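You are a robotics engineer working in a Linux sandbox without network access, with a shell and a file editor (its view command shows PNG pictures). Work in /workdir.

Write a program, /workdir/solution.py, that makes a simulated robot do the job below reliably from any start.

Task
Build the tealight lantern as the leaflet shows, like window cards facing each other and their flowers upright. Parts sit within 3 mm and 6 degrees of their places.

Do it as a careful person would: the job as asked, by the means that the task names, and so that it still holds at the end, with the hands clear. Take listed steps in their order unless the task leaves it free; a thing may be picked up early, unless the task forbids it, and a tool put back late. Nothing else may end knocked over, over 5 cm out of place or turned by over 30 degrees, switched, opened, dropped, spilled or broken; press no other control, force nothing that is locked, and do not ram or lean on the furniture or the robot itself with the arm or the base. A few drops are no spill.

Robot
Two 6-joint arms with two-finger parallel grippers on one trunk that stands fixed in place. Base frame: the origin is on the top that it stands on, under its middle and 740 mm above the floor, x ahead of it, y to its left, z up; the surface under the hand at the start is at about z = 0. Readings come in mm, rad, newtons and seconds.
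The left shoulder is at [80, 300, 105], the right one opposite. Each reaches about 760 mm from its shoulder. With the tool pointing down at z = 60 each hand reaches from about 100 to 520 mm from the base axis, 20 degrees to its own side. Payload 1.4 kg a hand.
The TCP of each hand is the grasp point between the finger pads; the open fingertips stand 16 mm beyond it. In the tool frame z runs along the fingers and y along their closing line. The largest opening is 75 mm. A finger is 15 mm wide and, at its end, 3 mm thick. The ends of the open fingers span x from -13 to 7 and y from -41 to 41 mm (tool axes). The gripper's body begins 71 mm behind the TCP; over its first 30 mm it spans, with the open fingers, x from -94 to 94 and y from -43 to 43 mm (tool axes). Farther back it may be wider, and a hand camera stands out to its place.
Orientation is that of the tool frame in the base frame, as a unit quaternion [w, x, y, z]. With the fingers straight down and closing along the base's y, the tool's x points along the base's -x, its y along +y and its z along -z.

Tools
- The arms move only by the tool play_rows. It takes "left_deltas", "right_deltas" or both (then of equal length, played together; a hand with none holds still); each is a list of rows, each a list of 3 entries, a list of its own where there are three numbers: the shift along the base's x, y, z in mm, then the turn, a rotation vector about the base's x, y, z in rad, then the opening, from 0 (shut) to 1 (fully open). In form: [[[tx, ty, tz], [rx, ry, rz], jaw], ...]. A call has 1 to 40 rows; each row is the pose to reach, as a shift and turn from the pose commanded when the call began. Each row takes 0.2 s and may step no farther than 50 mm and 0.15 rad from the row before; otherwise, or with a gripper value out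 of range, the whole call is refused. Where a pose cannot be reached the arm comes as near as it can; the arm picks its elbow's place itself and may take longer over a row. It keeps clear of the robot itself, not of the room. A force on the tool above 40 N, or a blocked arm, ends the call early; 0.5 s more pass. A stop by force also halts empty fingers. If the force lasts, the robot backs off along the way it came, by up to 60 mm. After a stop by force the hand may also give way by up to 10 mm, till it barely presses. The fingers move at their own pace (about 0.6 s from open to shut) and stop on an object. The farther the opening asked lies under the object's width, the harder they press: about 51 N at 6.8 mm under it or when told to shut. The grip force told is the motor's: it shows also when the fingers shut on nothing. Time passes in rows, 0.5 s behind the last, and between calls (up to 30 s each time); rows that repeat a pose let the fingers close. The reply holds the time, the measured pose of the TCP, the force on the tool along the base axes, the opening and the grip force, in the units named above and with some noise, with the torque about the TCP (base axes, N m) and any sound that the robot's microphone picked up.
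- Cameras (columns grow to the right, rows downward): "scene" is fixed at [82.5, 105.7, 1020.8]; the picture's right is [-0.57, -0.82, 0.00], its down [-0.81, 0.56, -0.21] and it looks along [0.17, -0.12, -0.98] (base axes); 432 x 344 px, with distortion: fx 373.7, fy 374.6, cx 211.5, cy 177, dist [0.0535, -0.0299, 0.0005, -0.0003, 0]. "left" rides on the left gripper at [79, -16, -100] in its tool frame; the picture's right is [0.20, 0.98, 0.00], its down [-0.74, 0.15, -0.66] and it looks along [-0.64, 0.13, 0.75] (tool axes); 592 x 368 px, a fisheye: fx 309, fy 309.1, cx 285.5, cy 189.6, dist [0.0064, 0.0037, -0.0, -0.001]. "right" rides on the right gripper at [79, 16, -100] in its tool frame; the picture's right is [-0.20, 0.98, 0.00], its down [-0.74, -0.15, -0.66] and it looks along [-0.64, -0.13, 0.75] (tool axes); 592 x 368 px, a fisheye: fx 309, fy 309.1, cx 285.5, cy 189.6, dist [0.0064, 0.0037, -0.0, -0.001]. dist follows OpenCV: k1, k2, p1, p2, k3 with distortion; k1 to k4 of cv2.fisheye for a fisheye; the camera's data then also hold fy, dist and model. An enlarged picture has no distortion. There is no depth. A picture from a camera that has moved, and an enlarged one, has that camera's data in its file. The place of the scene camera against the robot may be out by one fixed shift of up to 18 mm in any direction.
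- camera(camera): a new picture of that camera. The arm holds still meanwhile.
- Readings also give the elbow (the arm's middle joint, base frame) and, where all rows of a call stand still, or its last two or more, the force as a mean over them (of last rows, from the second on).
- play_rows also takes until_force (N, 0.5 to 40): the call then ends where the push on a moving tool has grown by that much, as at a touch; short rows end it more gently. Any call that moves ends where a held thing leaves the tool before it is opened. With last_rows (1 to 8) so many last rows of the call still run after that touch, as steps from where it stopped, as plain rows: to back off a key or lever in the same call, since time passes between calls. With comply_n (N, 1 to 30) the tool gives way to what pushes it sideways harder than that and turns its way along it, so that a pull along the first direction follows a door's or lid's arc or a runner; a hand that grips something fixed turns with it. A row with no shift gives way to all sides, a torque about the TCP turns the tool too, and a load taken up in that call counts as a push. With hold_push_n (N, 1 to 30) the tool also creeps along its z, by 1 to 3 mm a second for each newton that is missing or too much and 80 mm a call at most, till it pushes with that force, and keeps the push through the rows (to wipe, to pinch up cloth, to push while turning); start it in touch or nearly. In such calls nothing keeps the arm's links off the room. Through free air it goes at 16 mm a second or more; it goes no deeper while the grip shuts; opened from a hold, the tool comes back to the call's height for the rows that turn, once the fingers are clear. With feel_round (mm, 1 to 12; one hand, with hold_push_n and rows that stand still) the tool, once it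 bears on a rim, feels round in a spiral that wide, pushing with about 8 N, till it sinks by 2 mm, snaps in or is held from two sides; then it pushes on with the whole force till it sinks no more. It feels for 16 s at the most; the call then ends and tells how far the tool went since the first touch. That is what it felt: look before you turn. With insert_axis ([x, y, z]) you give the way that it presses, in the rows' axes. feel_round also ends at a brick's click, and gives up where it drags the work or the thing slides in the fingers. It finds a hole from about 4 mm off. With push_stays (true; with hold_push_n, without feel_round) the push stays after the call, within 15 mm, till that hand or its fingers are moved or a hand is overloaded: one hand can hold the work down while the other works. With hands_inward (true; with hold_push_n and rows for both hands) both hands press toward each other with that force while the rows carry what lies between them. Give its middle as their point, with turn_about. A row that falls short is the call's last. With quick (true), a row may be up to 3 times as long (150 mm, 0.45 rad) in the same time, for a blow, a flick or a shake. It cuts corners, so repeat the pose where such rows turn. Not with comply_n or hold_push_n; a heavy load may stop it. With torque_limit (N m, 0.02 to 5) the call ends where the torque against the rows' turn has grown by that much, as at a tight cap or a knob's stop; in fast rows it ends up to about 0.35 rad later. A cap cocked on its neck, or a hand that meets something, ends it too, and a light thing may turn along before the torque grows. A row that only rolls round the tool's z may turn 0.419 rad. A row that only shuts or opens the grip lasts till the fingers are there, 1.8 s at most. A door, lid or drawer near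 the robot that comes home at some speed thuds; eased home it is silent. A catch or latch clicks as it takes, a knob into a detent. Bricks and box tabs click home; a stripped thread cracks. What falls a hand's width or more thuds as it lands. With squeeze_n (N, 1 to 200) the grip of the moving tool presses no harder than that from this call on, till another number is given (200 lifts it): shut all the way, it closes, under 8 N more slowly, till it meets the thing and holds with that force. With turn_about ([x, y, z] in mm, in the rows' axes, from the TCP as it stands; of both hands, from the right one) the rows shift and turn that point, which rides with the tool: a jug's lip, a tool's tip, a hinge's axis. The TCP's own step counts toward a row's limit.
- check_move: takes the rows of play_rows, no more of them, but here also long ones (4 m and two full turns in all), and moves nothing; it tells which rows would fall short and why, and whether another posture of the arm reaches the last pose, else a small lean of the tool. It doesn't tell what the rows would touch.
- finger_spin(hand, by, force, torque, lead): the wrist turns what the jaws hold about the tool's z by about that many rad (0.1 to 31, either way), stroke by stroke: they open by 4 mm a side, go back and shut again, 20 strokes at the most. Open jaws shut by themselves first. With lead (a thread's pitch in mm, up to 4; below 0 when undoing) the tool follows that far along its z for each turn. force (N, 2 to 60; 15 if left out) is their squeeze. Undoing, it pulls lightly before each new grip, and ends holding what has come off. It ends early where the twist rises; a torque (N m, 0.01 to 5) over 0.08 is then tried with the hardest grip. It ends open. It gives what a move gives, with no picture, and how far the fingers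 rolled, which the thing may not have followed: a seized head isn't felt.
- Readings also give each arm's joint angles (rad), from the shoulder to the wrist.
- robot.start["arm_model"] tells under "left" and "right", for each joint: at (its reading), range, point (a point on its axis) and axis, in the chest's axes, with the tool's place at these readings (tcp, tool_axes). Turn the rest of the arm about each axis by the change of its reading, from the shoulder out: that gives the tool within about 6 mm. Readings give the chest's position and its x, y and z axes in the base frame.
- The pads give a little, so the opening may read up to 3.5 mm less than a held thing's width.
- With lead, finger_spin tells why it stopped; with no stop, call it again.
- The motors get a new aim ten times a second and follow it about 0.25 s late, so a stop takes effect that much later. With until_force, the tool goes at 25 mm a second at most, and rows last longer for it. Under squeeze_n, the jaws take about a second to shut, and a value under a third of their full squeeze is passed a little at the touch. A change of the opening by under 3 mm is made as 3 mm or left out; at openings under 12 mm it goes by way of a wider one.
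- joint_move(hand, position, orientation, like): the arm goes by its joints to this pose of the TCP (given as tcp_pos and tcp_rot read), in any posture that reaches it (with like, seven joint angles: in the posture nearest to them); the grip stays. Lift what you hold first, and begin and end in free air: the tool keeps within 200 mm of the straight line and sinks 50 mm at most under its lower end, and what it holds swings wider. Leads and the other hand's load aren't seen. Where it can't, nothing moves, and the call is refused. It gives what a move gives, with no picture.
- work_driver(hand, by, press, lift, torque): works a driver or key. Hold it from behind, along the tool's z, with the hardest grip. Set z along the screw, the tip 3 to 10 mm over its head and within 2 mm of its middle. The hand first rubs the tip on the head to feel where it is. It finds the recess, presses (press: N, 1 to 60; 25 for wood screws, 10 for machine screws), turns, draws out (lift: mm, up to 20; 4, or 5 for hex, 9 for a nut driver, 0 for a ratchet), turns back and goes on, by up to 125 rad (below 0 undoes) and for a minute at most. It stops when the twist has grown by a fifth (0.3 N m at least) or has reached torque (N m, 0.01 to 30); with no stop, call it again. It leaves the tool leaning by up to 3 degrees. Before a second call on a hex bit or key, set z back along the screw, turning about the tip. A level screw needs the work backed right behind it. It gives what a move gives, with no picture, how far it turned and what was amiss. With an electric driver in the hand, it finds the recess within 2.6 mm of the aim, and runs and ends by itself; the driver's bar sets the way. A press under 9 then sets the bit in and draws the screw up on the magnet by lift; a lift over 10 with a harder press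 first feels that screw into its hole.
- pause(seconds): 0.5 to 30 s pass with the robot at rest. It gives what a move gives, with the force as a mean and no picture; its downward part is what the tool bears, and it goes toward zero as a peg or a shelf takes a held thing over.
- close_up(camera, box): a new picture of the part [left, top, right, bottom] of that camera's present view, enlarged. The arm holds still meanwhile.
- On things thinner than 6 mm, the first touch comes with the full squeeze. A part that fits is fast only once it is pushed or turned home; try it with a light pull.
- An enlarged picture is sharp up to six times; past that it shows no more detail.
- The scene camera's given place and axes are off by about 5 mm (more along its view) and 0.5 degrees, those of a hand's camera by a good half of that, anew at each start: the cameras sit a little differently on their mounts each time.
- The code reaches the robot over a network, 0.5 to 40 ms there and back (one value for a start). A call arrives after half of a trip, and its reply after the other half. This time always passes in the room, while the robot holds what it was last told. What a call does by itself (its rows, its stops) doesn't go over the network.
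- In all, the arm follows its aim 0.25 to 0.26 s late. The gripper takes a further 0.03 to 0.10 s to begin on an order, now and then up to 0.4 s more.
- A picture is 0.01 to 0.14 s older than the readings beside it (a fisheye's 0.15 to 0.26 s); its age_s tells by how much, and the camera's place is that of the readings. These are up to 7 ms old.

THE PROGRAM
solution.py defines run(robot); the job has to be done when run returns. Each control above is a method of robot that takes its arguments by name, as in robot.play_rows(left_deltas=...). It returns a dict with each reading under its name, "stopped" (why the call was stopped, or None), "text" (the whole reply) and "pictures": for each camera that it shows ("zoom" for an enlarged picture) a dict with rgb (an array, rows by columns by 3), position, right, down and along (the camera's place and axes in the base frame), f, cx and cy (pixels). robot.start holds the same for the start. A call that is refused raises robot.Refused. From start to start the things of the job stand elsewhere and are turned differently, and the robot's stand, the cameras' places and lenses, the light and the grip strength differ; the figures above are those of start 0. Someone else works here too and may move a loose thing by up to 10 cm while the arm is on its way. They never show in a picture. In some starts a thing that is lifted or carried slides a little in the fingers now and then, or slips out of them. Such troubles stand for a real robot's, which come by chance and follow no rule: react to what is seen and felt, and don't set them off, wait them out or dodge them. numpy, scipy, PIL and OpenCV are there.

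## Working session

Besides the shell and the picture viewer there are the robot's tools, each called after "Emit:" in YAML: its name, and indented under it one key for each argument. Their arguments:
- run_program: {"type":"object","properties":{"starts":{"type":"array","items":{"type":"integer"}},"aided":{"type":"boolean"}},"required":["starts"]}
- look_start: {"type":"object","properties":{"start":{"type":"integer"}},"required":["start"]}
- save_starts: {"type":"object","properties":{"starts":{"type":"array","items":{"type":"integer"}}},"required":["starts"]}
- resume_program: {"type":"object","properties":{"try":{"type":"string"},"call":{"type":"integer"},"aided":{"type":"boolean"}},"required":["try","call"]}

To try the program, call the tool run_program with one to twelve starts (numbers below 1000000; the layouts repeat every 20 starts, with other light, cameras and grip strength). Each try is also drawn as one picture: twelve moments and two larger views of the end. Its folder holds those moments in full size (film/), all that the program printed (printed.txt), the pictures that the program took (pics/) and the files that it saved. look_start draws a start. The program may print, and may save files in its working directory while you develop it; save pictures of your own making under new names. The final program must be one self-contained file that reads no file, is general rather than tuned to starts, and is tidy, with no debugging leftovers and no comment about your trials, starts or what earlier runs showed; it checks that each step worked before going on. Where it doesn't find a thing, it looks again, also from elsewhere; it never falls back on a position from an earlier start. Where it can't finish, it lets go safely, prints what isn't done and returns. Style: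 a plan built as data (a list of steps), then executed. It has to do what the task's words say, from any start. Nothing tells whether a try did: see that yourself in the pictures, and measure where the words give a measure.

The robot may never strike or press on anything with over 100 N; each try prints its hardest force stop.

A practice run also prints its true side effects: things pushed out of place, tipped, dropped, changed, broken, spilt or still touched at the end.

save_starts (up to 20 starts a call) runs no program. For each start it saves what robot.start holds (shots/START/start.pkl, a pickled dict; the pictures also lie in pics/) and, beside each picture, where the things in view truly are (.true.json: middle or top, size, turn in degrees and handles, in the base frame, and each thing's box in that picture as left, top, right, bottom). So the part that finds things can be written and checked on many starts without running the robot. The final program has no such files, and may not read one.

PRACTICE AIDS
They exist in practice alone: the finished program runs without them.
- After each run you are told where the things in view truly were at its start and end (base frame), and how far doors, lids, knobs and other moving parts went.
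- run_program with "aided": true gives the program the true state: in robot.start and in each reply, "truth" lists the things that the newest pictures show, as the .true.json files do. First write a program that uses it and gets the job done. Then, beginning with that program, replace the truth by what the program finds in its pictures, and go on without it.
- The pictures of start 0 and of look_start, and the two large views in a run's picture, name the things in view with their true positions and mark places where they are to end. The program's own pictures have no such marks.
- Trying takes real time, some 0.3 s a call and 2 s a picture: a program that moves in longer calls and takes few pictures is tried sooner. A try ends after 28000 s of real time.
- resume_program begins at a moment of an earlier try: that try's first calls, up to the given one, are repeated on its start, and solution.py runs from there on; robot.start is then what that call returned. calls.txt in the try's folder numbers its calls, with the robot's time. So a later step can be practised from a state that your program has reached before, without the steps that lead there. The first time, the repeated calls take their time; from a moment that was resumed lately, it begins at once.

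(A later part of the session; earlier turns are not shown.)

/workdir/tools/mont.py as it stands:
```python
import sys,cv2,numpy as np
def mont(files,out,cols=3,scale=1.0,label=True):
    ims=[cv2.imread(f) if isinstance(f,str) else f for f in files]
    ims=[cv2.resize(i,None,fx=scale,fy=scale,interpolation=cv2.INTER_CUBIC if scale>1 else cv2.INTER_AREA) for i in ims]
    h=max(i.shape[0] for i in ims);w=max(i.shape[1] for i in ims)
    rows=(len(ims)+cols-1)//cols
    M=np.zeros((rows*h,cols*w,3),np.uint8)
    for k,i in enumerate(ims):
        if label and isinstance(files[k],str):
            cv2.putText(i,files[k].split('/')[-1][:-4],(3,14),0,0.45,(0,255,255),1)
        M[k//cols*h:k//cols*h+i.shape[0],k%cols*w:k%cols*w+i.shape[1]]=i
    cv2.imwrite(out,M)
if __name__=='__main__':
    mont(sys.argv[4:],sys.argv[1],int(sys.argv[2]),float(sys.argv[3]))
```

```bash
cd /workdir; for s in 1 9; do grep -v "look\|  at \| off " runs/010_start$s/dev.txt | cut -c1-130 | head -120; done
```

```text
8 17s grasp holder left merit 24.3 lean 0
13 30s   close 31.5 [-0.94 -1.07 30.2 ]
15 32s   close 0 [1.84 0.36 1.14]
16 34s   opening 48.2 50.3
18 38s   held [  1.09  -0.16  -1.02 -13.   -41.66  10.11] 48.2
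25 54s   aim gap 1.3 [-0.21 -2.23  2.01]
28 56s     tap [-4.16 -9.65  1.26] [ 2.99  3.59  0.58 -9.94 -9.33  6.74]
28 56s   aim gap 1.4 [-0.49  0.14  7.68]
31 59s   sunk 3.104974032001863 [-1.5, 0.3, -0.7]
34 62s   down [ 0.26  0.11 -1.48  2.46 -6.17 -6.07] [3.4, -2.7, 0.4]
39 67s done holder [ 0.02 -0.09 -1.63  1.02 -0.44 -3.15]
39 67s grasp tealight right merit 19.4 lean 20
44 84s   close 31.5 [ 7.64  1.55 24.11]
46 87s   close 0 [-2.23  0.26 -4.69]
48 89s   close 0 [-2.82  0.05 -5.78]
50 91s   close 0 [-1.25  0.46 -2.57]
52 92s   close 0 [-1.52  0.41 -2.23]
53 94s   opening 36.6 50.8
55 98s   held [ 0.43 -0.13 -0.91  9.78 -6.85  2.09] 36.6
62 110s   aim gap 3.5 [ 0.71  0.81 -0.34]
65 113s   sunk 1.796019411781952 [0.3, -0.5, 1.3]
68 116s   down [-1.17 -0.05 14.97 -2.63 -4.75 16.75] [2.8, 3.2, 1.0]
73 126s done tealight [ 0.  0.  0.  0.  0. -0.]
73 126s grasp post left merit 24.5 lean 15
78 138s   close 20.7 [ 4.56 -0.24 19.91]
103 204s Traceback (most recent call last):
  File "solution.py", line 1476, in run
    fit_part(world,post,Seat(base,pose((a*PITCH,b*PITCH,BASE_HEIGHT-TENON))))
    ~~~~~~~~^^^^^^^^^^^^^^^^^^^^^^^^^^^^^^^^^^^^^^^^^^^^^^^^^^^^^^^^^^^^^^^^^
  File "solution.py", line 1418, in fit_part
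    grasp = pick(world, part, Seat(seat.parent, shifted(seat.local, Z * ENTRIES[part.name].release)))
  File "solution.py", line 1289, in pick
    find_loose(world, part)
    ~~~~~~~~~~^^^^^^^^^^^^^
  File "solution.py", line 1131, in find_loose
    raise Trouble(f"the {body.name} is not to be seen")
<run_path>.Trouble: the post is not to be seen

103 204s pics 50
6 11s grasp holder right merit 23.7 lean 0
11 25s   close 31.5 [ 0.03  0.3  29.24]
13 27s   close 0 [ 0.61 -2.67  2.01]
15 29s   close 0 [ 1.6  -0.57 -1.35]
16 31s   opening 48.8 59.2
18 36s   held [  0.34  -0.16   0.47  -2.97 -10.36  -5.02] 48.8
25 52s   aim gap 4.5 [  3.44   0.02 -22.04]
28 54s     tap [-9.57 12.   -3.48] [ -0.98   0.71  -1.34 -16.33  11.95  -7.23]
28 54s   aim gap 2.8 [ -2.42  -0.88 -32.19]
31 56s     tap [ 8.67 -6.16 -0.79] [ 1.47 -2.3   1.38 10.35 -9.55  0.92]
31 56s   aim gap 3.1 [  1.18   0.54 -32.37]
34 58s     tap [-4.64  2.44 -0.48] [ -1.16  -0.76   1.   -10.63   4.27  -0.39]
34 58s   aim gap 2.6 [ -1.79  -0.62 -32.82]
37 61s     tap [ 6.38 -4.61  0.  ] [ 0.45 -0.14  2.8   5.73 -3.21  0.95]
37 61s   aim gap 2.8 [  0.03   0.57 -33.23]
40 63s     tap [-1.62 -1.92  0.  ] [ 0.47  0.03  1.15 -4.06 -1.67  0.1 ]
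40 63s   aim gap 2.8 [ -0.36  -0.31 -33.99]
43 65s   sunk 3.5522799789797688 [-1.8, -0.9, -0.4]
46 68s   down [-0.13  0.41 -1.77  3.72  0.4   0.49] [2.2, 2.5, 1.7]
51 74s done holder [-0.09  0.45 -1.77  0.69 -0.18 -1.81]
51 74s grasp tealight right merit 24.2 lean 0
56 91s   close 31.5 [ 0.51 -2.61 30.67]
58 93s   close 0 [-0.5  -0.44 -0.39]
59 95s   opening 36.3 59.1
61 99s   held [-0.08  0.07 -0.83 16.5   4.06 -2.56] 36.3
68 117s   aim gap 1.4 [-0.34 -0.35  4.46]
71 120s   sunk 6.544947000193286 [0.7, 0.1, 1.6]
74 122s   down [ -2.5   -0.16  15.37 -12.27  -6.65  25.34] [3.3, 2.6, 0.3]
79 128s done tealight [-1.86 -0.53  2.15  4.96 17.31  9.03]
79 128s grasp post left merit 24.0 lean 15
84 140s   close 20.7 [ 6.71 -0.04 18.84]
86 142s   close 0 [-1.33  0.22 -0.79]
87 144s   opening 15.2 58.7
89 147s   held [ 1.21 -0.22 -5.93 -5.27 -1.36 -8.75] 15.2
96 163s   aim gap -1.8 [-1.3   0.53 13.69]
99 165s   aim gap 3.0 [ 0.76 -1.2  -0.3 ]
102 167s     tap [ 0.   -5.15  0.76] [-0.04 -0.65  1.53 -1.81 -6.18  2.93]
102 167s   aim gap 3.2 [-0.38  0.08  0.11]
105 169s     tap [0.76 1.07 0.  ] [-0.01 -0.15  0.87 -1.32  2.37  0.72]
105 169s   aim gap 3.3 [-0.02 -0.47 -0.3 ]
108 171s     tap [ 0.88 -1.36  0.  ] [ 0.06 -0.13  0.5   2.73 -0.97 -0.55]
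108 171s   aim gap 3.3 [0.72 0.33 0.95]
111 173s     tap [-2.33 -0.49  0.78] [-0.15 -0.2   0.41 -0.82 -2.57 -0.15]
111 173s   aim gap 3.4 [0.21 0.72 1.72]
114 176s     tap [-1.87  1.85  0.96] [-0.15 -0.13  0.05 -4.16  0.13  0.29]
114 176s   aim gap 3.5 [-0.82 -0.22  1.4 ]
117 178s     tap [2.18 1.39 0.86] [-0.15 -0.15  0.29 -0.27  1.45  0.68]
117 178s   aim gap 3.5 [-0.53 -0.55  0.34]
120 180s     tap [2.14 0.   0.  ] [-0.09 -0.09  0.33  0.21 -0.22  0.06]
120 180s   aim gap 3.5 [-0.38 -0.44  0.17]
123 182s     tap [ 1.64 -0.42  0.  ] [-0.06 -0.09  0.29 -0.32 -0.65 -0.03]
123 182s   aim gap 3.5 [-0.46 -0.37  0.37]
126 184s     tap [1.67 0.   0.  ] [-0.01 -0.15  0.24  1.79 -0.2   0.08]
126 184s   aim gap 3.5 [0.07 0.06 0.45]
129 186s   sunk 2.273559977638566 [-1.7, 1.1, -0.3]
132 189s   down [ 0.04 -0.26  0.62  1.81 -7.99  2.82] [3.2, -2.1, 4.0]
137 194s done post [-0.04 -0.25  0.49  4.14  2.74  2.79]
137 194s grasp post right merit 25.3 lean 15
142 207s   close 20.7 [ 4.62 -0.03 20.72]
144 208s   close 0 [-0.7   0.   -1.71]
146 210s   close 0 [ 1.21 -1.88 -0.17]
148 212s   close 0 [-1.25 -0.44  0.62]
149 213s   opening 15.2 59.2
151 217s   held [-0.19  0.27 -0.53 13.41 -1.8   8.4 ] 15.2
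158 231s   aim gap 0.7 [  1.82  -0.12 -11.32]
161 234s   aim gap 3.5 [ 0.35 -0.5   3.04]
164 236s     tap [ 0.    1.71 -2.84] [-0.44 -0.28  0.27 -0.34  0.17 -0.93]
164 236s   aim gap 3.5 [ 0.2  -0.28  2.69]
167 238s     tap [ 0.    0.84 -2.37] [ 0.06 -0.3  -0.13 -0.26  0.34 -5.  ]
167 238s   aim gap 3.5 [ 0.1   0.02 -2.33]
170 240s   sunk 3.5776931180888027 [-1.0, -0.9, 0.2]
173 243s   down [ 0.14  0.56  1.13  7.21 -3.57  4.23] [1.8, 1.1, 2.7]
178 248s done post [-0.39 -0.18  0.29  3.56 -4.08 -3.31]
178 248s grasp post left merit 24.9 lean 15
183 260s   close 20.7 [ 5.6   0.8  20.82]
185 262s   close 0 [1.53 0.23 2.99]
187 264s   close 0 [-0.35  0.79 -2.16]
189 265s   close 0 [-0.8  -0.09  0.11]
190 267s   opening 15.2 59.1
192 270s   held [ 0.05 -0.07 -0.24 -1.67 -3.84  1.  ] 15.2
199 284s   aim gap 1.2 [0.51 0.09 5.26]
202 286s     tap [-1.8   0.45  4.32] [ 0.05  0.04  0.14 -0.47 -0.08  1.3 ]
202 286s   aim gap 1.2 [0.44 0.13 5.44]
205 288s     tap [-1.69  0.7   4.43] [ 0.07  0.05  0.02 -0.71  0.14  2.9 ]
205 288s   aim gap 1.3 [0.28 0.24 3.02]
208 290s     tap [-1.22  0.87  2.32] [ 0.36 -0.04  0.15 -2.87  0.34  3.68]
208 290s   aim gap 1.4 [-0.53  0.05 -0.06]
211 292s     tap [1.35 0.97 0.  ] [ 0.19 -0.04 -0.01  4.2  -0.36 -0.04]
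211 292s   aim gap 1.3 [0.72 0.75 0.23]
214 294s     tap [-2.8   1.34  0.  ] [-0.04  0.14  0.02 -4.29  0.21 -0.24]
214 294s   aim gap 1.4 [-0.54  0.01  0.53]
217 296s     tap [1.38 0.97 0.  ] [-0.04  0.51 -0.42  6.47  0.96 -0.12]
217 296s   aim gap 1.2 [1.5  0.65 0.37]
220 298s     tap [-4.76  0.    0.  ] [ 0.01 -0.1   0.23 -3.12  0.01 -0.03]
220 298s   aim gap 1.3 [0.61 0.21 0.6 ]
223 300s     tap [-1.9   0.    0.49] [ 0.14 -0.05  0.   -0.1   0.01  1.  ]
223 300s   aim gap 1.4 [ 0.58  0.28 -0.13]
226 302s     tap [-1.86  0.    0.  ] [-0.   -0.15  0.76 -5.31  0.03 -0.22]
226 302s   aim gap 1.4 [-0.84 -0.47  0.08]
229 304s     tap [2.76 0.   0.  ] [ 0.26 -0.03 -0.31  3.21 -0.2   0.07]
229 304s   aim gap 1.4 [0.04 0.07 0.24]
232 306s   sunk 3.6056078716030804 [-0.1, 1.7, -0.2]
235 309s   down [ 0.16 -0.21  0.37 -2.22 -0.9   1.22] [2.2, -2.5, 3.5]
240 315s done post [ 0.33 -0.1   0.27  3.74 -3.4   5.57]
240 315s grasp post right merit 26.4 lean 15
245 328s   close 20.7 [ 3.55  1.13 20.54]
247 330s   close 0 [-0.99 -0.68 -0.99]
248 332s   opening 15.2 59.1
250 335s   held [ 0.44  0.3  -0.3   9.46 -4.81  4.66] 15.2
257 352s   aim gap 3.1 [ -0.99  -2.2  -11.06]
260 354s     tap [-2.41 10.37  7.27] [-0.16  0.92 -0.11 -3.6   8.29 14.48]
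260 354s   aim gap -0.3 [-1.45 -0.56  5.97]
261 356s   ! play_rows None [('right hand out of reach, approached as far as the arm can', 'row 3 (row 3: the arm would meet the o
263 356s   aim gap -0.3 [-1.57 -0.56  7.54]
266 359s   aim gap 1.7 [-0.81 -1.03  1.65]
269 361s     tap [ 0.    4.45 -2.34] [ 1.33 -0.57  6.6  -7.84  6.98  0.7 ]
269 361s   aim gap -0.6 [-0.22  0.36 -8.23]
270 363s   ! play_rows None [('right hand out of reach, approached as far as the arm can', 'row 4 (row 4: the arm would meet the o
272 363s   aim gap -0.0 [-0.72 -0.55 14.55]
275 366s   aim gap 3.3 [ 1.35 -0.44  4.42]
```

```bash
cd /workdir && sed -n '/grasp tealight/,$p' runs/010_start1/dev.txt | cut -c1-150 | head -56; grep "would meet" runs/010_start9/dev.txt | head -1; cd runs/010_start1; python ../../tools/mont.py ../../pics/m.png 3 1 o052.jpg o055.jpg o078.jpg o067.jpg o068.jpg o073.jpg
```

```text
39 67s grasp tealight right merit 19.4 lean 20
42 82s   look r bas:96 boa:85 hol:83 *tea:83 fra:73 pos:83 pos:89 dai:74
44 84s   look r bas:99 boa:80 hol:92 *tea:84 fra:56 pos:83 dai:85
44 84s   close 31.5 [ 7.64  1.55 24.11]
46 87s   look r bas:99 boa:77 *tea:71 fra:54 pos:81 dai:82
46 87s   close 0 [-2.23  0.26 -4.69]
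48 89s   look r bas:98 boa:81 *tea:73 fra:56 pos:82 dai:75
48 89s   close 0 [-2.82  0.05 -5.78]
50 91s   look r bas:99 boa:80 *tea:68 fra:53 pos:82 dai:76
50 91s   close 0 [-1.25  0.46 -2.57]
52 92s   look r bas:98 boa:82 *tea:71 fra:52 pos:84 dai:79
52 92s   close 0 [-1.52  0.41 -2.23]
53 94s   opening 36.6 50.8
55 98s   look r bas:96 boa:86 hol:83 *tea:80 fra:72 pos:82 pos:83 dai:66
55 98s   held [ 0.43 -0.13 -0.91  9.78 -6.85  2.09] 36.6
58 107s   look l bas:89 boa:90 hol:72 tea:81 fra:80 pos:87 pos:85 pos:65 pos:48 dai:52 tul:8 tul:79
59 107s   look r bas:93 boa:97 *hol:91 *tea:70
59 107s     off [-0.57  2.41 44.69 12.99  3.55  2.2 ] sd [0.13 0.08 0.12 2.01 2.29 7.28]
61 110s   look r bas:98 boa:99 *hol:83 *tea:51
61 110s     off [-0.14 -0.64 25.39 -2.07 -3.14  0.7 ] sd [0.16 0.1  0.14 1.56 1.79 6.19]
62 110s   look l bas:94 boa:98 *hol:87 *tea:35 pos:78 pos:94
62 110s     off [-0.29 -0.63 25.51 -2.3  -3.48  0.46] sd [0.16 0.1  0.13 1.53 1.77 6.16]
62 110s   aim gap 3.5 [ 0.71  0.81 -0.34]
64 113s   look r bas:96 boa:98 *hol:76 *tea:65
64 113s     off [-3.23 -0.34 21.99 -5.66  5.26  3.88] sd [0.27 0.17 0.23 1.85 2.35 8.11]
65 113s   look l bas:95 boa:96 *hol:82 *tea:48 pos:78 pos:90
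65 113s     off [-0.87 -0.64 20.2  -4.26 16.04 -3.71] sd [0.05 0.04 0.03 1.54 1.73 7.62]
65 113s   sunk 1.796019411781952 [0.3, -0.5, 1.3]
67 116s   look r bas:95 *hol:58 *tea:78
67 116s     off [-0.89 -0.07 14.71 -1.4  -1.82 19.34] sd [ 0.39  0.25  0.34  3.08  3.94 10.78]
68 116s   look l bas:95 boa:100 *hol:82 *tea:38 pos:80 pos:98
68 116s     off [-1.17 -0.05 14.97 -2.63 -4.75 16.75] sd [ 0.35  0.22  0.29  2.42  2.8  10.32]
68 116s   down [-1.17 -0.05 14.97 -2.63 -4.75 16.75] [2.8, 3.2, 1.0]
72 126s   look r bas:69 *hol:2 *tea:0
72 126s     off [ 0.  0.  0.  0. -0.  0.] sd [ 0.5  0.5  0.5 10.  10.  20. ]
73 126s   look l bas:77 boa:64 *hol:3 *tea:0 pos:73 pos:38
73 126s     off [ 0.  0.  0.  0.  0. -0.] sd [ 0.5  0.5  0.5 10.  10.  20. ]
73 126s done tealight [ 0.  0.  0.  0.  0. -0.]
73 126s grasp post left merit 24.5 lean 15
76 136s   look l bas:97 boa:96 hol:0 fra:85 *pos:74 dai:19 tul:7
78 138s   look l bas:95 boa:97 hol:5 tea:0 fra:79 *pos:55 pos:96 dai:16 tul:35
78 138s   close 20.7 [ 4.56 -0.24 19.91]
80 140s   look l bas:95 boa:95 hol:5 tea:0 fra:77 *pos:54 pos:96 dai:18 tul:38
83 148s   look l bas:92 boa:93 hol:12 fra:97 pos:86 pos:67 dai:7 tul:72
85 152s   look l bas:85 boa:94 hol:14 tea:0 fra:90 pos:68 dai:28 tul:7
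87 158s   look l bas:92 boa:90 hol:14 tea:0 fra:87 roo:81 pos:95 dai:32
89 164s   look l bas:94 boa:97 hol:7 tea:0 pos:87 pos:84 tul:70 dai:52
91 169s   look l bas:86 boa:98 hol:6 tea:0 pos:86 pos:89 dai:66
93 174s   look l bas:100 boa:87 fra:92 dai:14 tul:18
95 180s   look l bas:100 boa:85 fra:94 dai:2
97 186s   look r bas:66 boa:72 hol:6 roo:88 pos:67 pos:56 pos:51 dai:4 tul:17 tul:2 dai:20
99 191s   look r bas:19 boa:74 hol:8 fra:49 roo:85 pos:70 pos:82 pos:56 dai:20 tul:0 dai:15
101 197s   look r bas:66 boa:66 hol:22 tea:0 roo:92 pos:80 tul:12 dai:8
103 204s   look r bas:84 boa:83 roo:48 pos:87 dai:30
103 204s Traceback (most recent call last):
  File "solution.py", line 1476, in run
261 356s   ! play_rows None [('right hand out of reach, approached as far as the arm can', 'row 3 (row 3: the arm would meet the other arm; short by 4.0 mm and 0.0 rad)')]
```

View /workdir/pics/m.png

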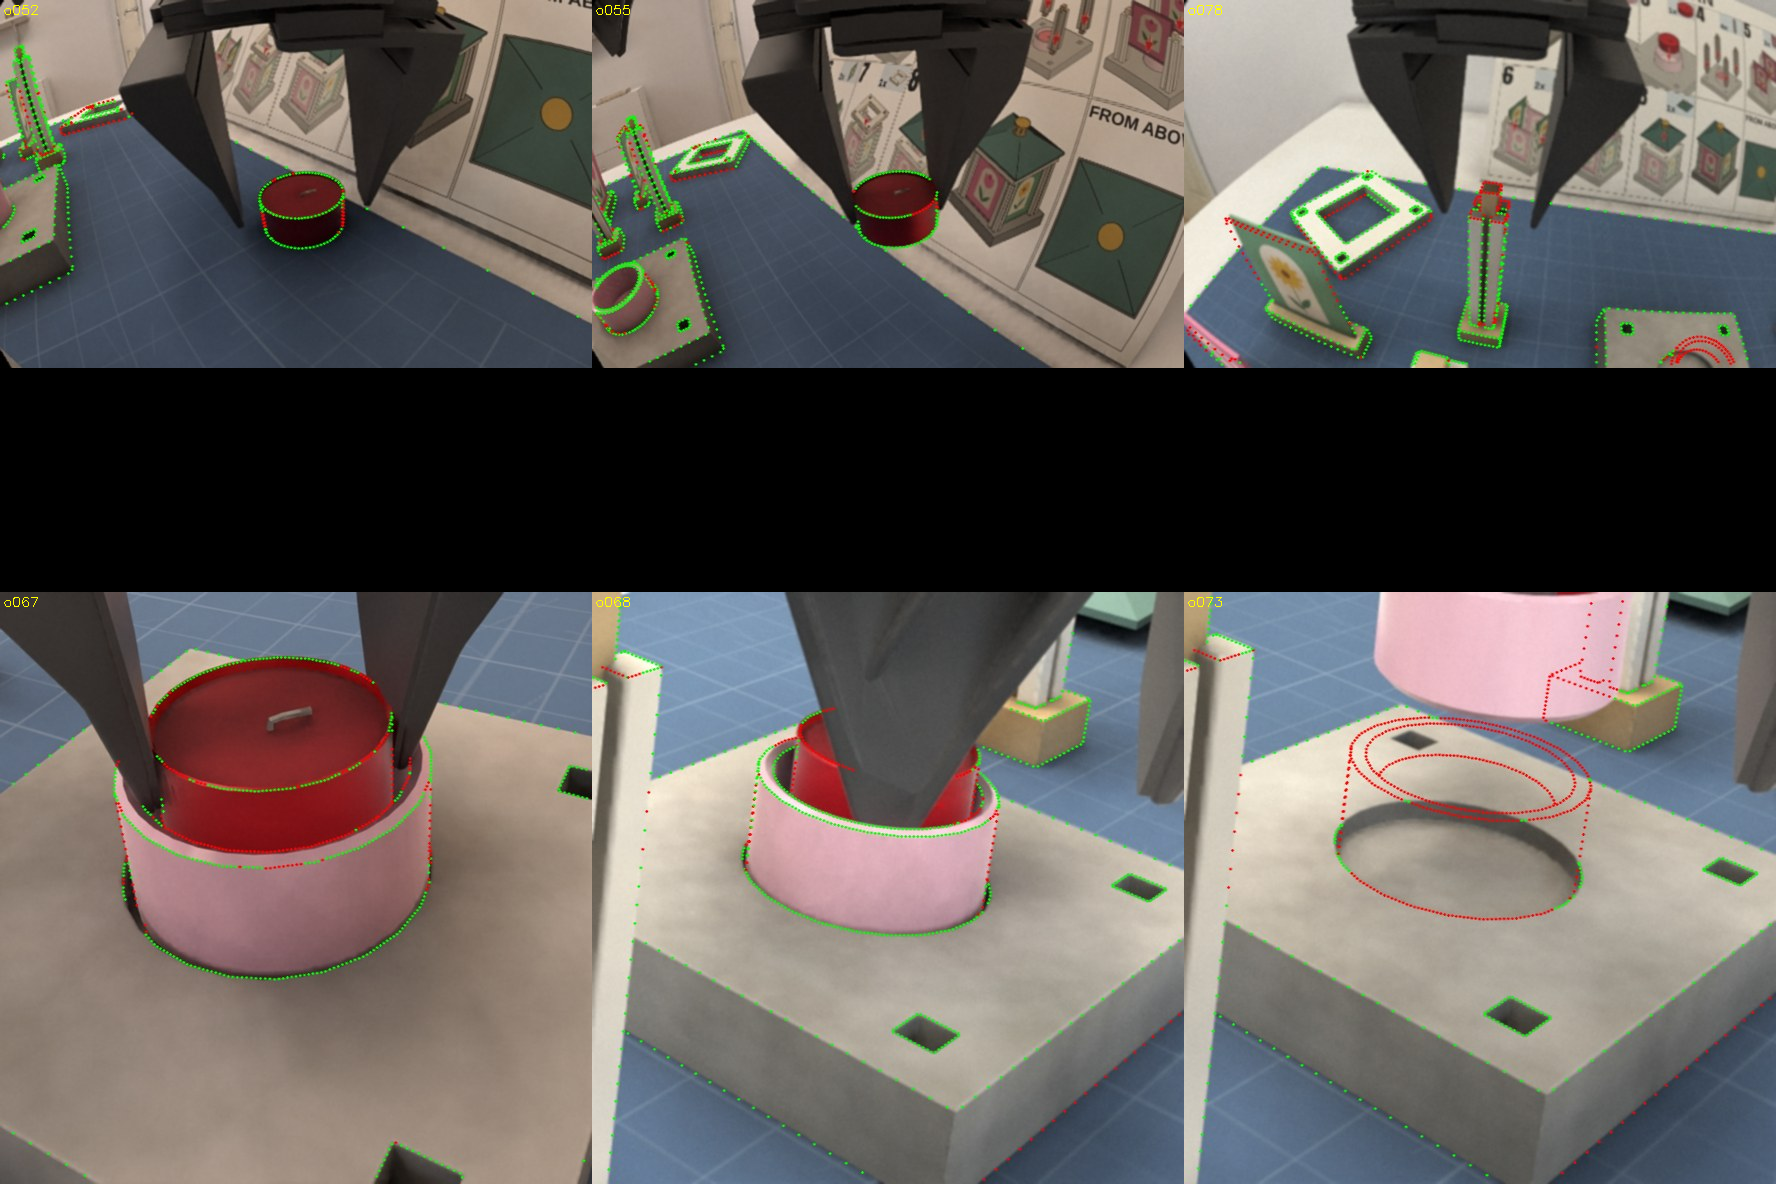

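```bash
cd /workdir && wc -l src/*.py && cat src/a_geom.py src/b_shapes.py src/c_kit.py
```

```text
  132 src/a_geom.py
  119 src/b_shapes.py
   67 src/c_kit.py
  161 src/d_belief.py
  211 src/e_sight.py
  134 src/f_arm.py
   97 src/g_world.py
  107 src/h_route.py
  141 src/i_find.py
  133 src/j_pick.py
  125 src/k_place.py
   41 src/x_dev.py
   63 src/x_exp1.py
   42 src/x_exp2.py
   33 src/x_exp3.py
    5 src/x_exp4.py
   18 src/x_exp5.py
   14 src/x_exp6.py
   27 src/x_rig.py
 1670 total
import functools
import itertools
import math
from collections import namedtuple

import cv2
import numpy as np
from scipy.sparse.csgraph import dijkstra
from scipy.spatial.distance import cdist
from scipy.spatial.transform import Rotation

# ---------------------------------------------------------------- poses (4 x 4, mm)

X, Y, Z = np.eye(3)
DEG = math.pi / 180
HANDS = ("left", "right")


def rot(vector):
    return cv2.Rodrigues(np.asarray(vector, float))[0]


def rotvec(matrix):
    return Rotation.from_matrix(matrix).as_rotvec()


def pose(position=(0, 0, 0), rotation=None):
    T = np.eye(4)
    T[:3, 3] = position
    if rotation is not None:
        T[:3, :3] = rotation
    return T


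def flat_pose(x, y, z, yaw=0.0):
    return pose((x, y, z), rot(Z * yaw))


def inverse(T):
    return pose(-T[:3, :3].T @ T[:3, 3], T[:3, :3].T)


def apply(T, points):
    return np.asarray(points, float) @ T[:3, :3].T + T[:3, 3]


def shifted(T, shift):
    return pose(T[:3, 3] + shift, T[:3, :3])


def nudged(T, step):
    """T shifted by step[:3] and turned about its own origin by step[3:], in world axes."""
    return pose(T[:3, 3] + step[:3], rot(step[3:]) @ T[:3, :3])


def difference(goal, T):
    """The step for which nudged(T, step) is goal."""
    return np.r_[goal[:3, 3] - T[:3, 3], rotvec(goal[:3, :3] @ T[:3, :3].T)]


def norm(vector):
    return float(np.linalg.norm(vector))


def unit(vector):
    return vector / np.maximum(np.linalg.norm(vector, axis=-1, keepdims=True), 1e-12)


def yaw_of(T):
    return math.atan2(T[1, 0] - T[0, 1], T[0, 0] + T[1, 1])


def tilt_of(T):
    return math.acos(np.clip(T[2, 2], -1, 1))


def wrap(angle, period=2 * math.pi):
    return (angle + period / 2) % period - period / 2


def tool_pose(position, heading, lean):
    """Fingers down, then leaned so that they point towards the heading; they close across it."""
    return pose(position, rot(Z * heading) @ rot(-Y * lean) @ np.diag([-1.0, 1.0, -1.0]))


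# ---------------------------------------------------------------- kinematics

class Chain:
    """The six joints of one arm, from the model that the robot gives."""

    def __init__(self, model, chest):
        self.used = [i for i, axis in enumerate(model["axis"]) if any(axis)]
        self.at = np.array(model["at"])[self.used]
        self.low, self.high = np.array(model["range"])[self.used].T
        self.points = apply(chest, np.array(model["point"])[self.used])
        self.axes = unit(np.array(model["axis"])[self.used] @ chest[:3, :3].T)
        axes = Rotation.from_matrix(np.array(model["tool_axes"]).T).as_matrix()
        self.tool = chest @ pose(model["tcp"], axes)

    def frames(self, q):
        """The tool's pose, and a point and the axis of each joint."""
        R, p = np.eye(3), np.zeros(3)
        points, axes = np.empty((6, 3)), np.empty((6, 3))
        for j in range(6):
            points[j], axes[j] = R @ self.points[j] + p, R @ self.axes[j]
            R = R @ rot(self.axes[j] * (q[j] - self.at[j]))
            p = points[j] - R @ self.points[j]
        return pose(p, R) @ self.tool, points, axes

    def forward(self, q):
        return self.frames(q)[0]

    def jacobian(self, q):
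        T, points, axes = self.frames(q)
        return T, np.vstack([np.cross(axes, T[:3, 3] - points).T, axes.T])

    def solve(self, goal, seed=None, margin=0.0):
        """Joint angles for a tool pose that keep a margin to their ends, or None."""
        q = np.array(self.at if seed is None else seed, float)
        weight = np.array([1, 1, 1, 200, 200, 200.0])
        for _ in range(40):
            T, J = self.jacobian(q)
            error, J = difference(goal, T) * weight, J * weight[:, None]
            if norm(error) < 0.005:
                return q if self.slack(q) >= margin else None
            step = np.linalg.solve(J.T @ J + 4.0 * np.eye(6), J.T @ error)
            q = np.clip(q + step * min(1.0, 0.5 / np.abs(step).max()), self.low - 0.3, self.high + 0.3)
        return None

    def slack(self, q):
        return min((q - self.low).min(), (self.high - q).min())


# ---------------------------------------------------------------- shapes of the kit

# Rough colours of a surface that faces up and of one that faces sideways.
PAINT = {
    "room": ((210, 192, 172), (195, 180, 165)),
    "board": ((68, 81, 100), (40, 47, 60)),
    "stone": ((150, 136, 118), (76, 70, 63)),
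    "shade": ((42, 38, 33), (42, 38, 33)),
    "white": ((235, 218, 195), (178, 165, 150)),
    "cream": ((240, 224, 200), (140, 130, 116)),
    "wood": ((212, 172, 120), (148, 116, 78)),
    "groove": ((75, 60, 40), (75, 60, 40)),
    "cherry": ((212, 58, 60), (60, 8, 14)),
    "rose": ((212, 160, 160), (138, 98, 106)),
    "rose inside": ((135, 88, 86), (122, 78, 80)),
    "green": ((96, 120, 100), (42, 58, 46)),
    "brass": ((220, 166, 70), (92, 72, 20)),
    "tulip": ((225, 135, 160), (170, 82, 114)),
    "daisy": ((140, 180, 135), (82, 124, 88)),
    "robot": ((52, 48, 44), (52, 48, 44)),
}


def rectangle(width, depth, z, x=0.0, y=0.0):
    return np.array([[x + a * width / 2, y + b * depth / 2, z] for a, b in ((1, 1), (-1, 1), (-1, -1), (1, -1))])


def circle(radius, z, x=0.0, sides=24):
    angles = np.arange(sides) * 2 * math.pi / sides
    radius *= 1 + (math.pi / sides) ** 2 / 3
    return np.c_[x + radius * np.cos(angles), radius * np.sin(angles), np.full(sides, z)]


class Solid:
    """A convex body between a lower and an upper outline, with convex hollows cut out of it.

    shown names the edges to look for: t(op), b(ottom), s(ides); bevel is their radius. An edge is a row of
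    its two ends, the normals of its two faces, its bevel, and whether it begins a line of its own."""

    def __init__(self, lower, upper, paint, shown="tbs", bevel=0.0, hollows=()):
        self.corners = np.vstack([lower, upper])
        self.paint, self.hollows = np.array(PAINT[paint], float), hollows
        next_lower, next_upper = np.roll(lower, -1, 0), np.roll(upper, -1, 0)
        sides = unit(np.cross(next_lower - lower + next_upper - upper, upper - lower + next_upper - next_lower))
        self.normals = np.vstack([sides, Z, -Z])
        self.offsets = (self.corners @ self.normals.T).max(0)
        count = len(lower)
        up = np.tile(Z, (count, 1))
        kinds = {"t": (upper, next_upper, sides, up), "b": (lower, next_lower, sides, -up),
                 "s": (lower, upper, sides, np.roll(sides, 1, 0))}
        edges = [np.c_[np.hstack(kinds[kind]), np.full(count, bevel), (np.arange(count) == 0) | (count == 4) | (kind == "s")]
                 for kind in shown]
        inside_out = np.r_[[1] * 6, [-1] * 3, [1] * 5]
        self.edges = np.vstack([np.empty((0, 14))] + edges + [hollow.edges * inside_out for hollow in hollows])

    def span(self, origin, rays):
        """Where rays enter and leave, and through which faces."""
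        slope = rays @ self.normals.T
        slope[np.abs(slope) < 1e-9] = 1e-9
        reach = (self.offsets - self.normals @ origin) / slope
        entering, leaving = np.where(slope < 0, reach, -np.inf), np.where(slope > 0, reach, np.inf)
        return entering.max(1), leaving.min(1), entering.argmax(1), leaving.argmin(1)

    def shade(self, facing_up):
        return self.paint[1] + np.clip(facing_up, 0, 1)[:, None] * (self.paint[0] - self.paint[1])

    def cast(self, origin, rays):
        """The depth (inf for a miss) and the colour that each ray meets."""
        near, far, face, _ = self.span(origin, rays)
        colour = self.shade(self.normals[face, 2])
        for hollow in self.hollows:
            start, end, _, wall = hollow.span(origin, rays)
            inside = (start <= near + 1e-3) & (near < end)
            near = np.where(inside, end + 1e-3, near)
            colour[inside] = hollow.shade(-hollow.normals[wall[inside], 2])
        return np.where((near < far) & (near > 0), near, np.inf), colour

    def distance(self, points):
        """A lower bound of the distance to points outside, below zero inside."""
        gap = (points @ self.normals.T - self.offsets).max(1)
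        for hollow in self.hollows:
            gap = np.maximum(gap, -(points @ hollow.normals[:-2].T - hollow.offsets[:-2]).max(1))
        return gap


def block(width, depth, bottom, top, paint, x=0.0, y=0.0, **more):
    return Solid(rectangle(width, depth, bottom, x, y), rectangle(width, depth, top, x, y), paint, **more)


def drum(radius, bottom, top, paint, x=0.0, **more):
    return Solid(circle(radius, bottom, x), circle(radius, top, x), paint, **more)


class Shape:
    def __init__(self, *solids):
        self.solids = solids
        self.edges = np.vstack([solid.edges for solid in solids])
        self.corners = np.vstack([solid.corners for solid in solids])
        self.low, self.high = self.corners.min(0), self.corners.max(0)
        self.middle = (self.low + self.high) / 2
        self.radius = norm(self.high - self.middle)
        self.bounds = block(*(self.high - self.low)[:2], self.low[2], self.high[2], "room", *self.middle[:2])

    def beads(self):
        """Small spheres (x, y, z, radius) along the edges."""
        points = np.vstack([np.linspace(edge[:3], edge[3:6], int(norm(edge[3:6] - edge[:3]) / 6) + 2) for edge in self.edges])
        points = np.vstack([self.corners, points])
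        _, first = np.unique(np.floor(points / 9), axis=0, return_index=True)
        return np.c_[points[first], np.full(len(first), 2.0)]

    def distance(self, points):
        gap = self.bounds.distance(points)
        near = gap < 70
        if near.any():
            gap[near] = np.min([solid.distance(points[near]) for solid in self.solids], axis=0)
        return gap


CORNERS = ((1, 1), (-1, 1), (-1, -1), (1, -1))
BOARD_TOP, BASE_HEIGHT, RECESS_FLOOR, HOLDER_FLOOR = 8.0, 20.0, 16.0, 4.0
PITCH, TENON, POST_LENGTH, CARD_HEIGHT, CARD_WIDTH = 42.0, 12.0, 120.0, 94.0, 75.0
BASE_ON_BOARD = pose((-35, 0, BOARD_TOP))
POST_STANDS = [(-35 + 40 * a, 140 * b) for a, b in CORNERS]
CARD_STANDS = [(-67.5 + 32.5 * a, 255 * b) for a, b in CORNERS]
STAND_FLOOR, STAND_TOP = 10.0, 22.0

SHAPES = {
    "board": Shape(block(320, 780, 0, BOARD_TOP, "board"),
                   *[block(28, 28, BOARD_TOP, STAND_TOP, "wood", *place, bevel=0.3) for place in POST_STANDS],
                   *[block(18, 84, BOARD_TOP, STAND_TOP, "wood", *place, bevel=0.3) for place in CARD_STANDS]),
    "base": Shape(block(116, 116, 0, BASE_HEIGHT, "stone", hollows=[
        drum(26, RECESS_FLOOR, BASE_HEIGHT, "stone", shown="t"),
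        *[block(8.7, 8.7, 6, BASE_HEIGHT, "shade", a * PITCH, b * PITCH, shown="t") for a, b in CORNERS]])),
    "holder": Shape(drum(24.9, 0, 26, "rose", hollows=[drum(21.7, HOLDER_FLOOR, 26, "rose inside", shown="t")])),
    "tealight": Shape(drum(18.5, 0, 16, "cherry")),
    "post": Shape(block(8, 8, 0, TENON, "wood", bevel=0.7, shown="bs"),
                  block(8, 8, TENON, POST_LENGTH - TENON, "groove", shown=""),
                  block(8, 8, POST_LENGTH - TENON, POST_LENGTH, "wood", bevel=0.7, shown="ts"),
                  *[block(6.5, 6.5, TENON, POST_LENGTH - TENON, "white", a * 4.75, b * 4.75, bevel=0.7) for a, b in CORNERS]),
    "tulip card": Shape(block(2, CARD_WIDTH, 0, CARD_HEIGHT, "tulip")),
    "daisy card": Shape(block(2, CARD_WIDTH, 0, CARD_HEIGHT, "daisy")),
    "frame": Shape(block(104, 104, 1, 13, "cream", hollows=[
        block(62, 62, 1, 13, "cream", shown="tb"),
        *[block(9.3, 9.3, 1, 13, "shade", a * PITCH, b * PITCH, shown="t") for a, b in CORNERS]])),
    "roof": Shape(block(112, 112, 8, 11.2, "green", shown="t"),
                  Solid(rectangle(112, 112, 11.2), rectangle(28, 28, 38.6), "green", shown="s"),
                  drum(11.2, 38.6, 57, "brass", shown="bs"),
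                  Solid(circle(12.8, 57), circle(2, 61), "brass", shown="bs"),
                  block(60, 60, 0, 8, "groove", shown="")),
}
SHAPES["card"] = SHAPES["tulip card"]
CARDS = ("tulip card", "daisy card")
LEAFLET = Shape(Solid(rectangle(220, 640, 0, 285), rectangle(82, 640, 270, 354), "room", shown=""))
ROOM = Shape(block(3000, 3000, -40, 0, "room", shown=""), drum(48, 0, 130, "robot", 5, shown=""),
             drum(30, 0, 900, "robot", -5, shown=""))

# Cross-sections of a finger in the tool's frame: z, back x, front x, inner y, outer y.
FINGER = np.array([(-55, -66, 7.3, 3, 23), (-34, -47, 7.3, 1.3, 15.2), (-6, -23, 6.6, -0.2, 5.4),
                   (8, -10.2, 7, -0.6, 3.3), (16, -4, 6, -0.3, 2.2)])
FULL_OPENING = 75.0


@functools.cache
def gripper_shape(opening):
    solids = [block(104, max(90, opening + 50), -100, -55, "robot", -44, shown=""),
              block(60, 60, -200, -100, "robot", -44, shown=""), block(100, 50, -140, -112, "robot", 40, shown="")]
    for side in (1, -1):
        cuts = [rectangle(front - back, outer - inner, z, (back + front) / 2, side * (opening + inner + outer) / 2)
                for z, back, front, inner, outer in FINGER]
        solids += [Solid(lower, upper, "robot", shown) for lower, upper, shown in zip(cuts, cuts[1:], ("", "s", "s", "st"))]
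    return Shape(*solids)


@functools.cache
def gripper_spheres(opening):
    """Spheres (x, y, z, radius) that fill the gripper, in the tool's frame."""
    spheres = [(x, y, -78, 25) for x in (-74, -44, -14) for y in (-24, 0, 24)] + [(-44, 0, z, 36) for z in (-120, -155, -190)]
    for z in (14.5, 11, 7, 2, -4, -11, -20, -31, -44, -58):
        back, front, inner, outer = (np.interp(z, FINGER[:, 0], column) for column in FINGER.T[1:])
        radius = (outer - inner) / 2 + 0.5
        spheres += [(x, side * (opening + inner + outer) / 2, z, radius) for side in (1, -1)
                    for x in np.linspace(back + radius, front - radius, 3 if z > 5 else 5)]
    return np.array(spheres)
```

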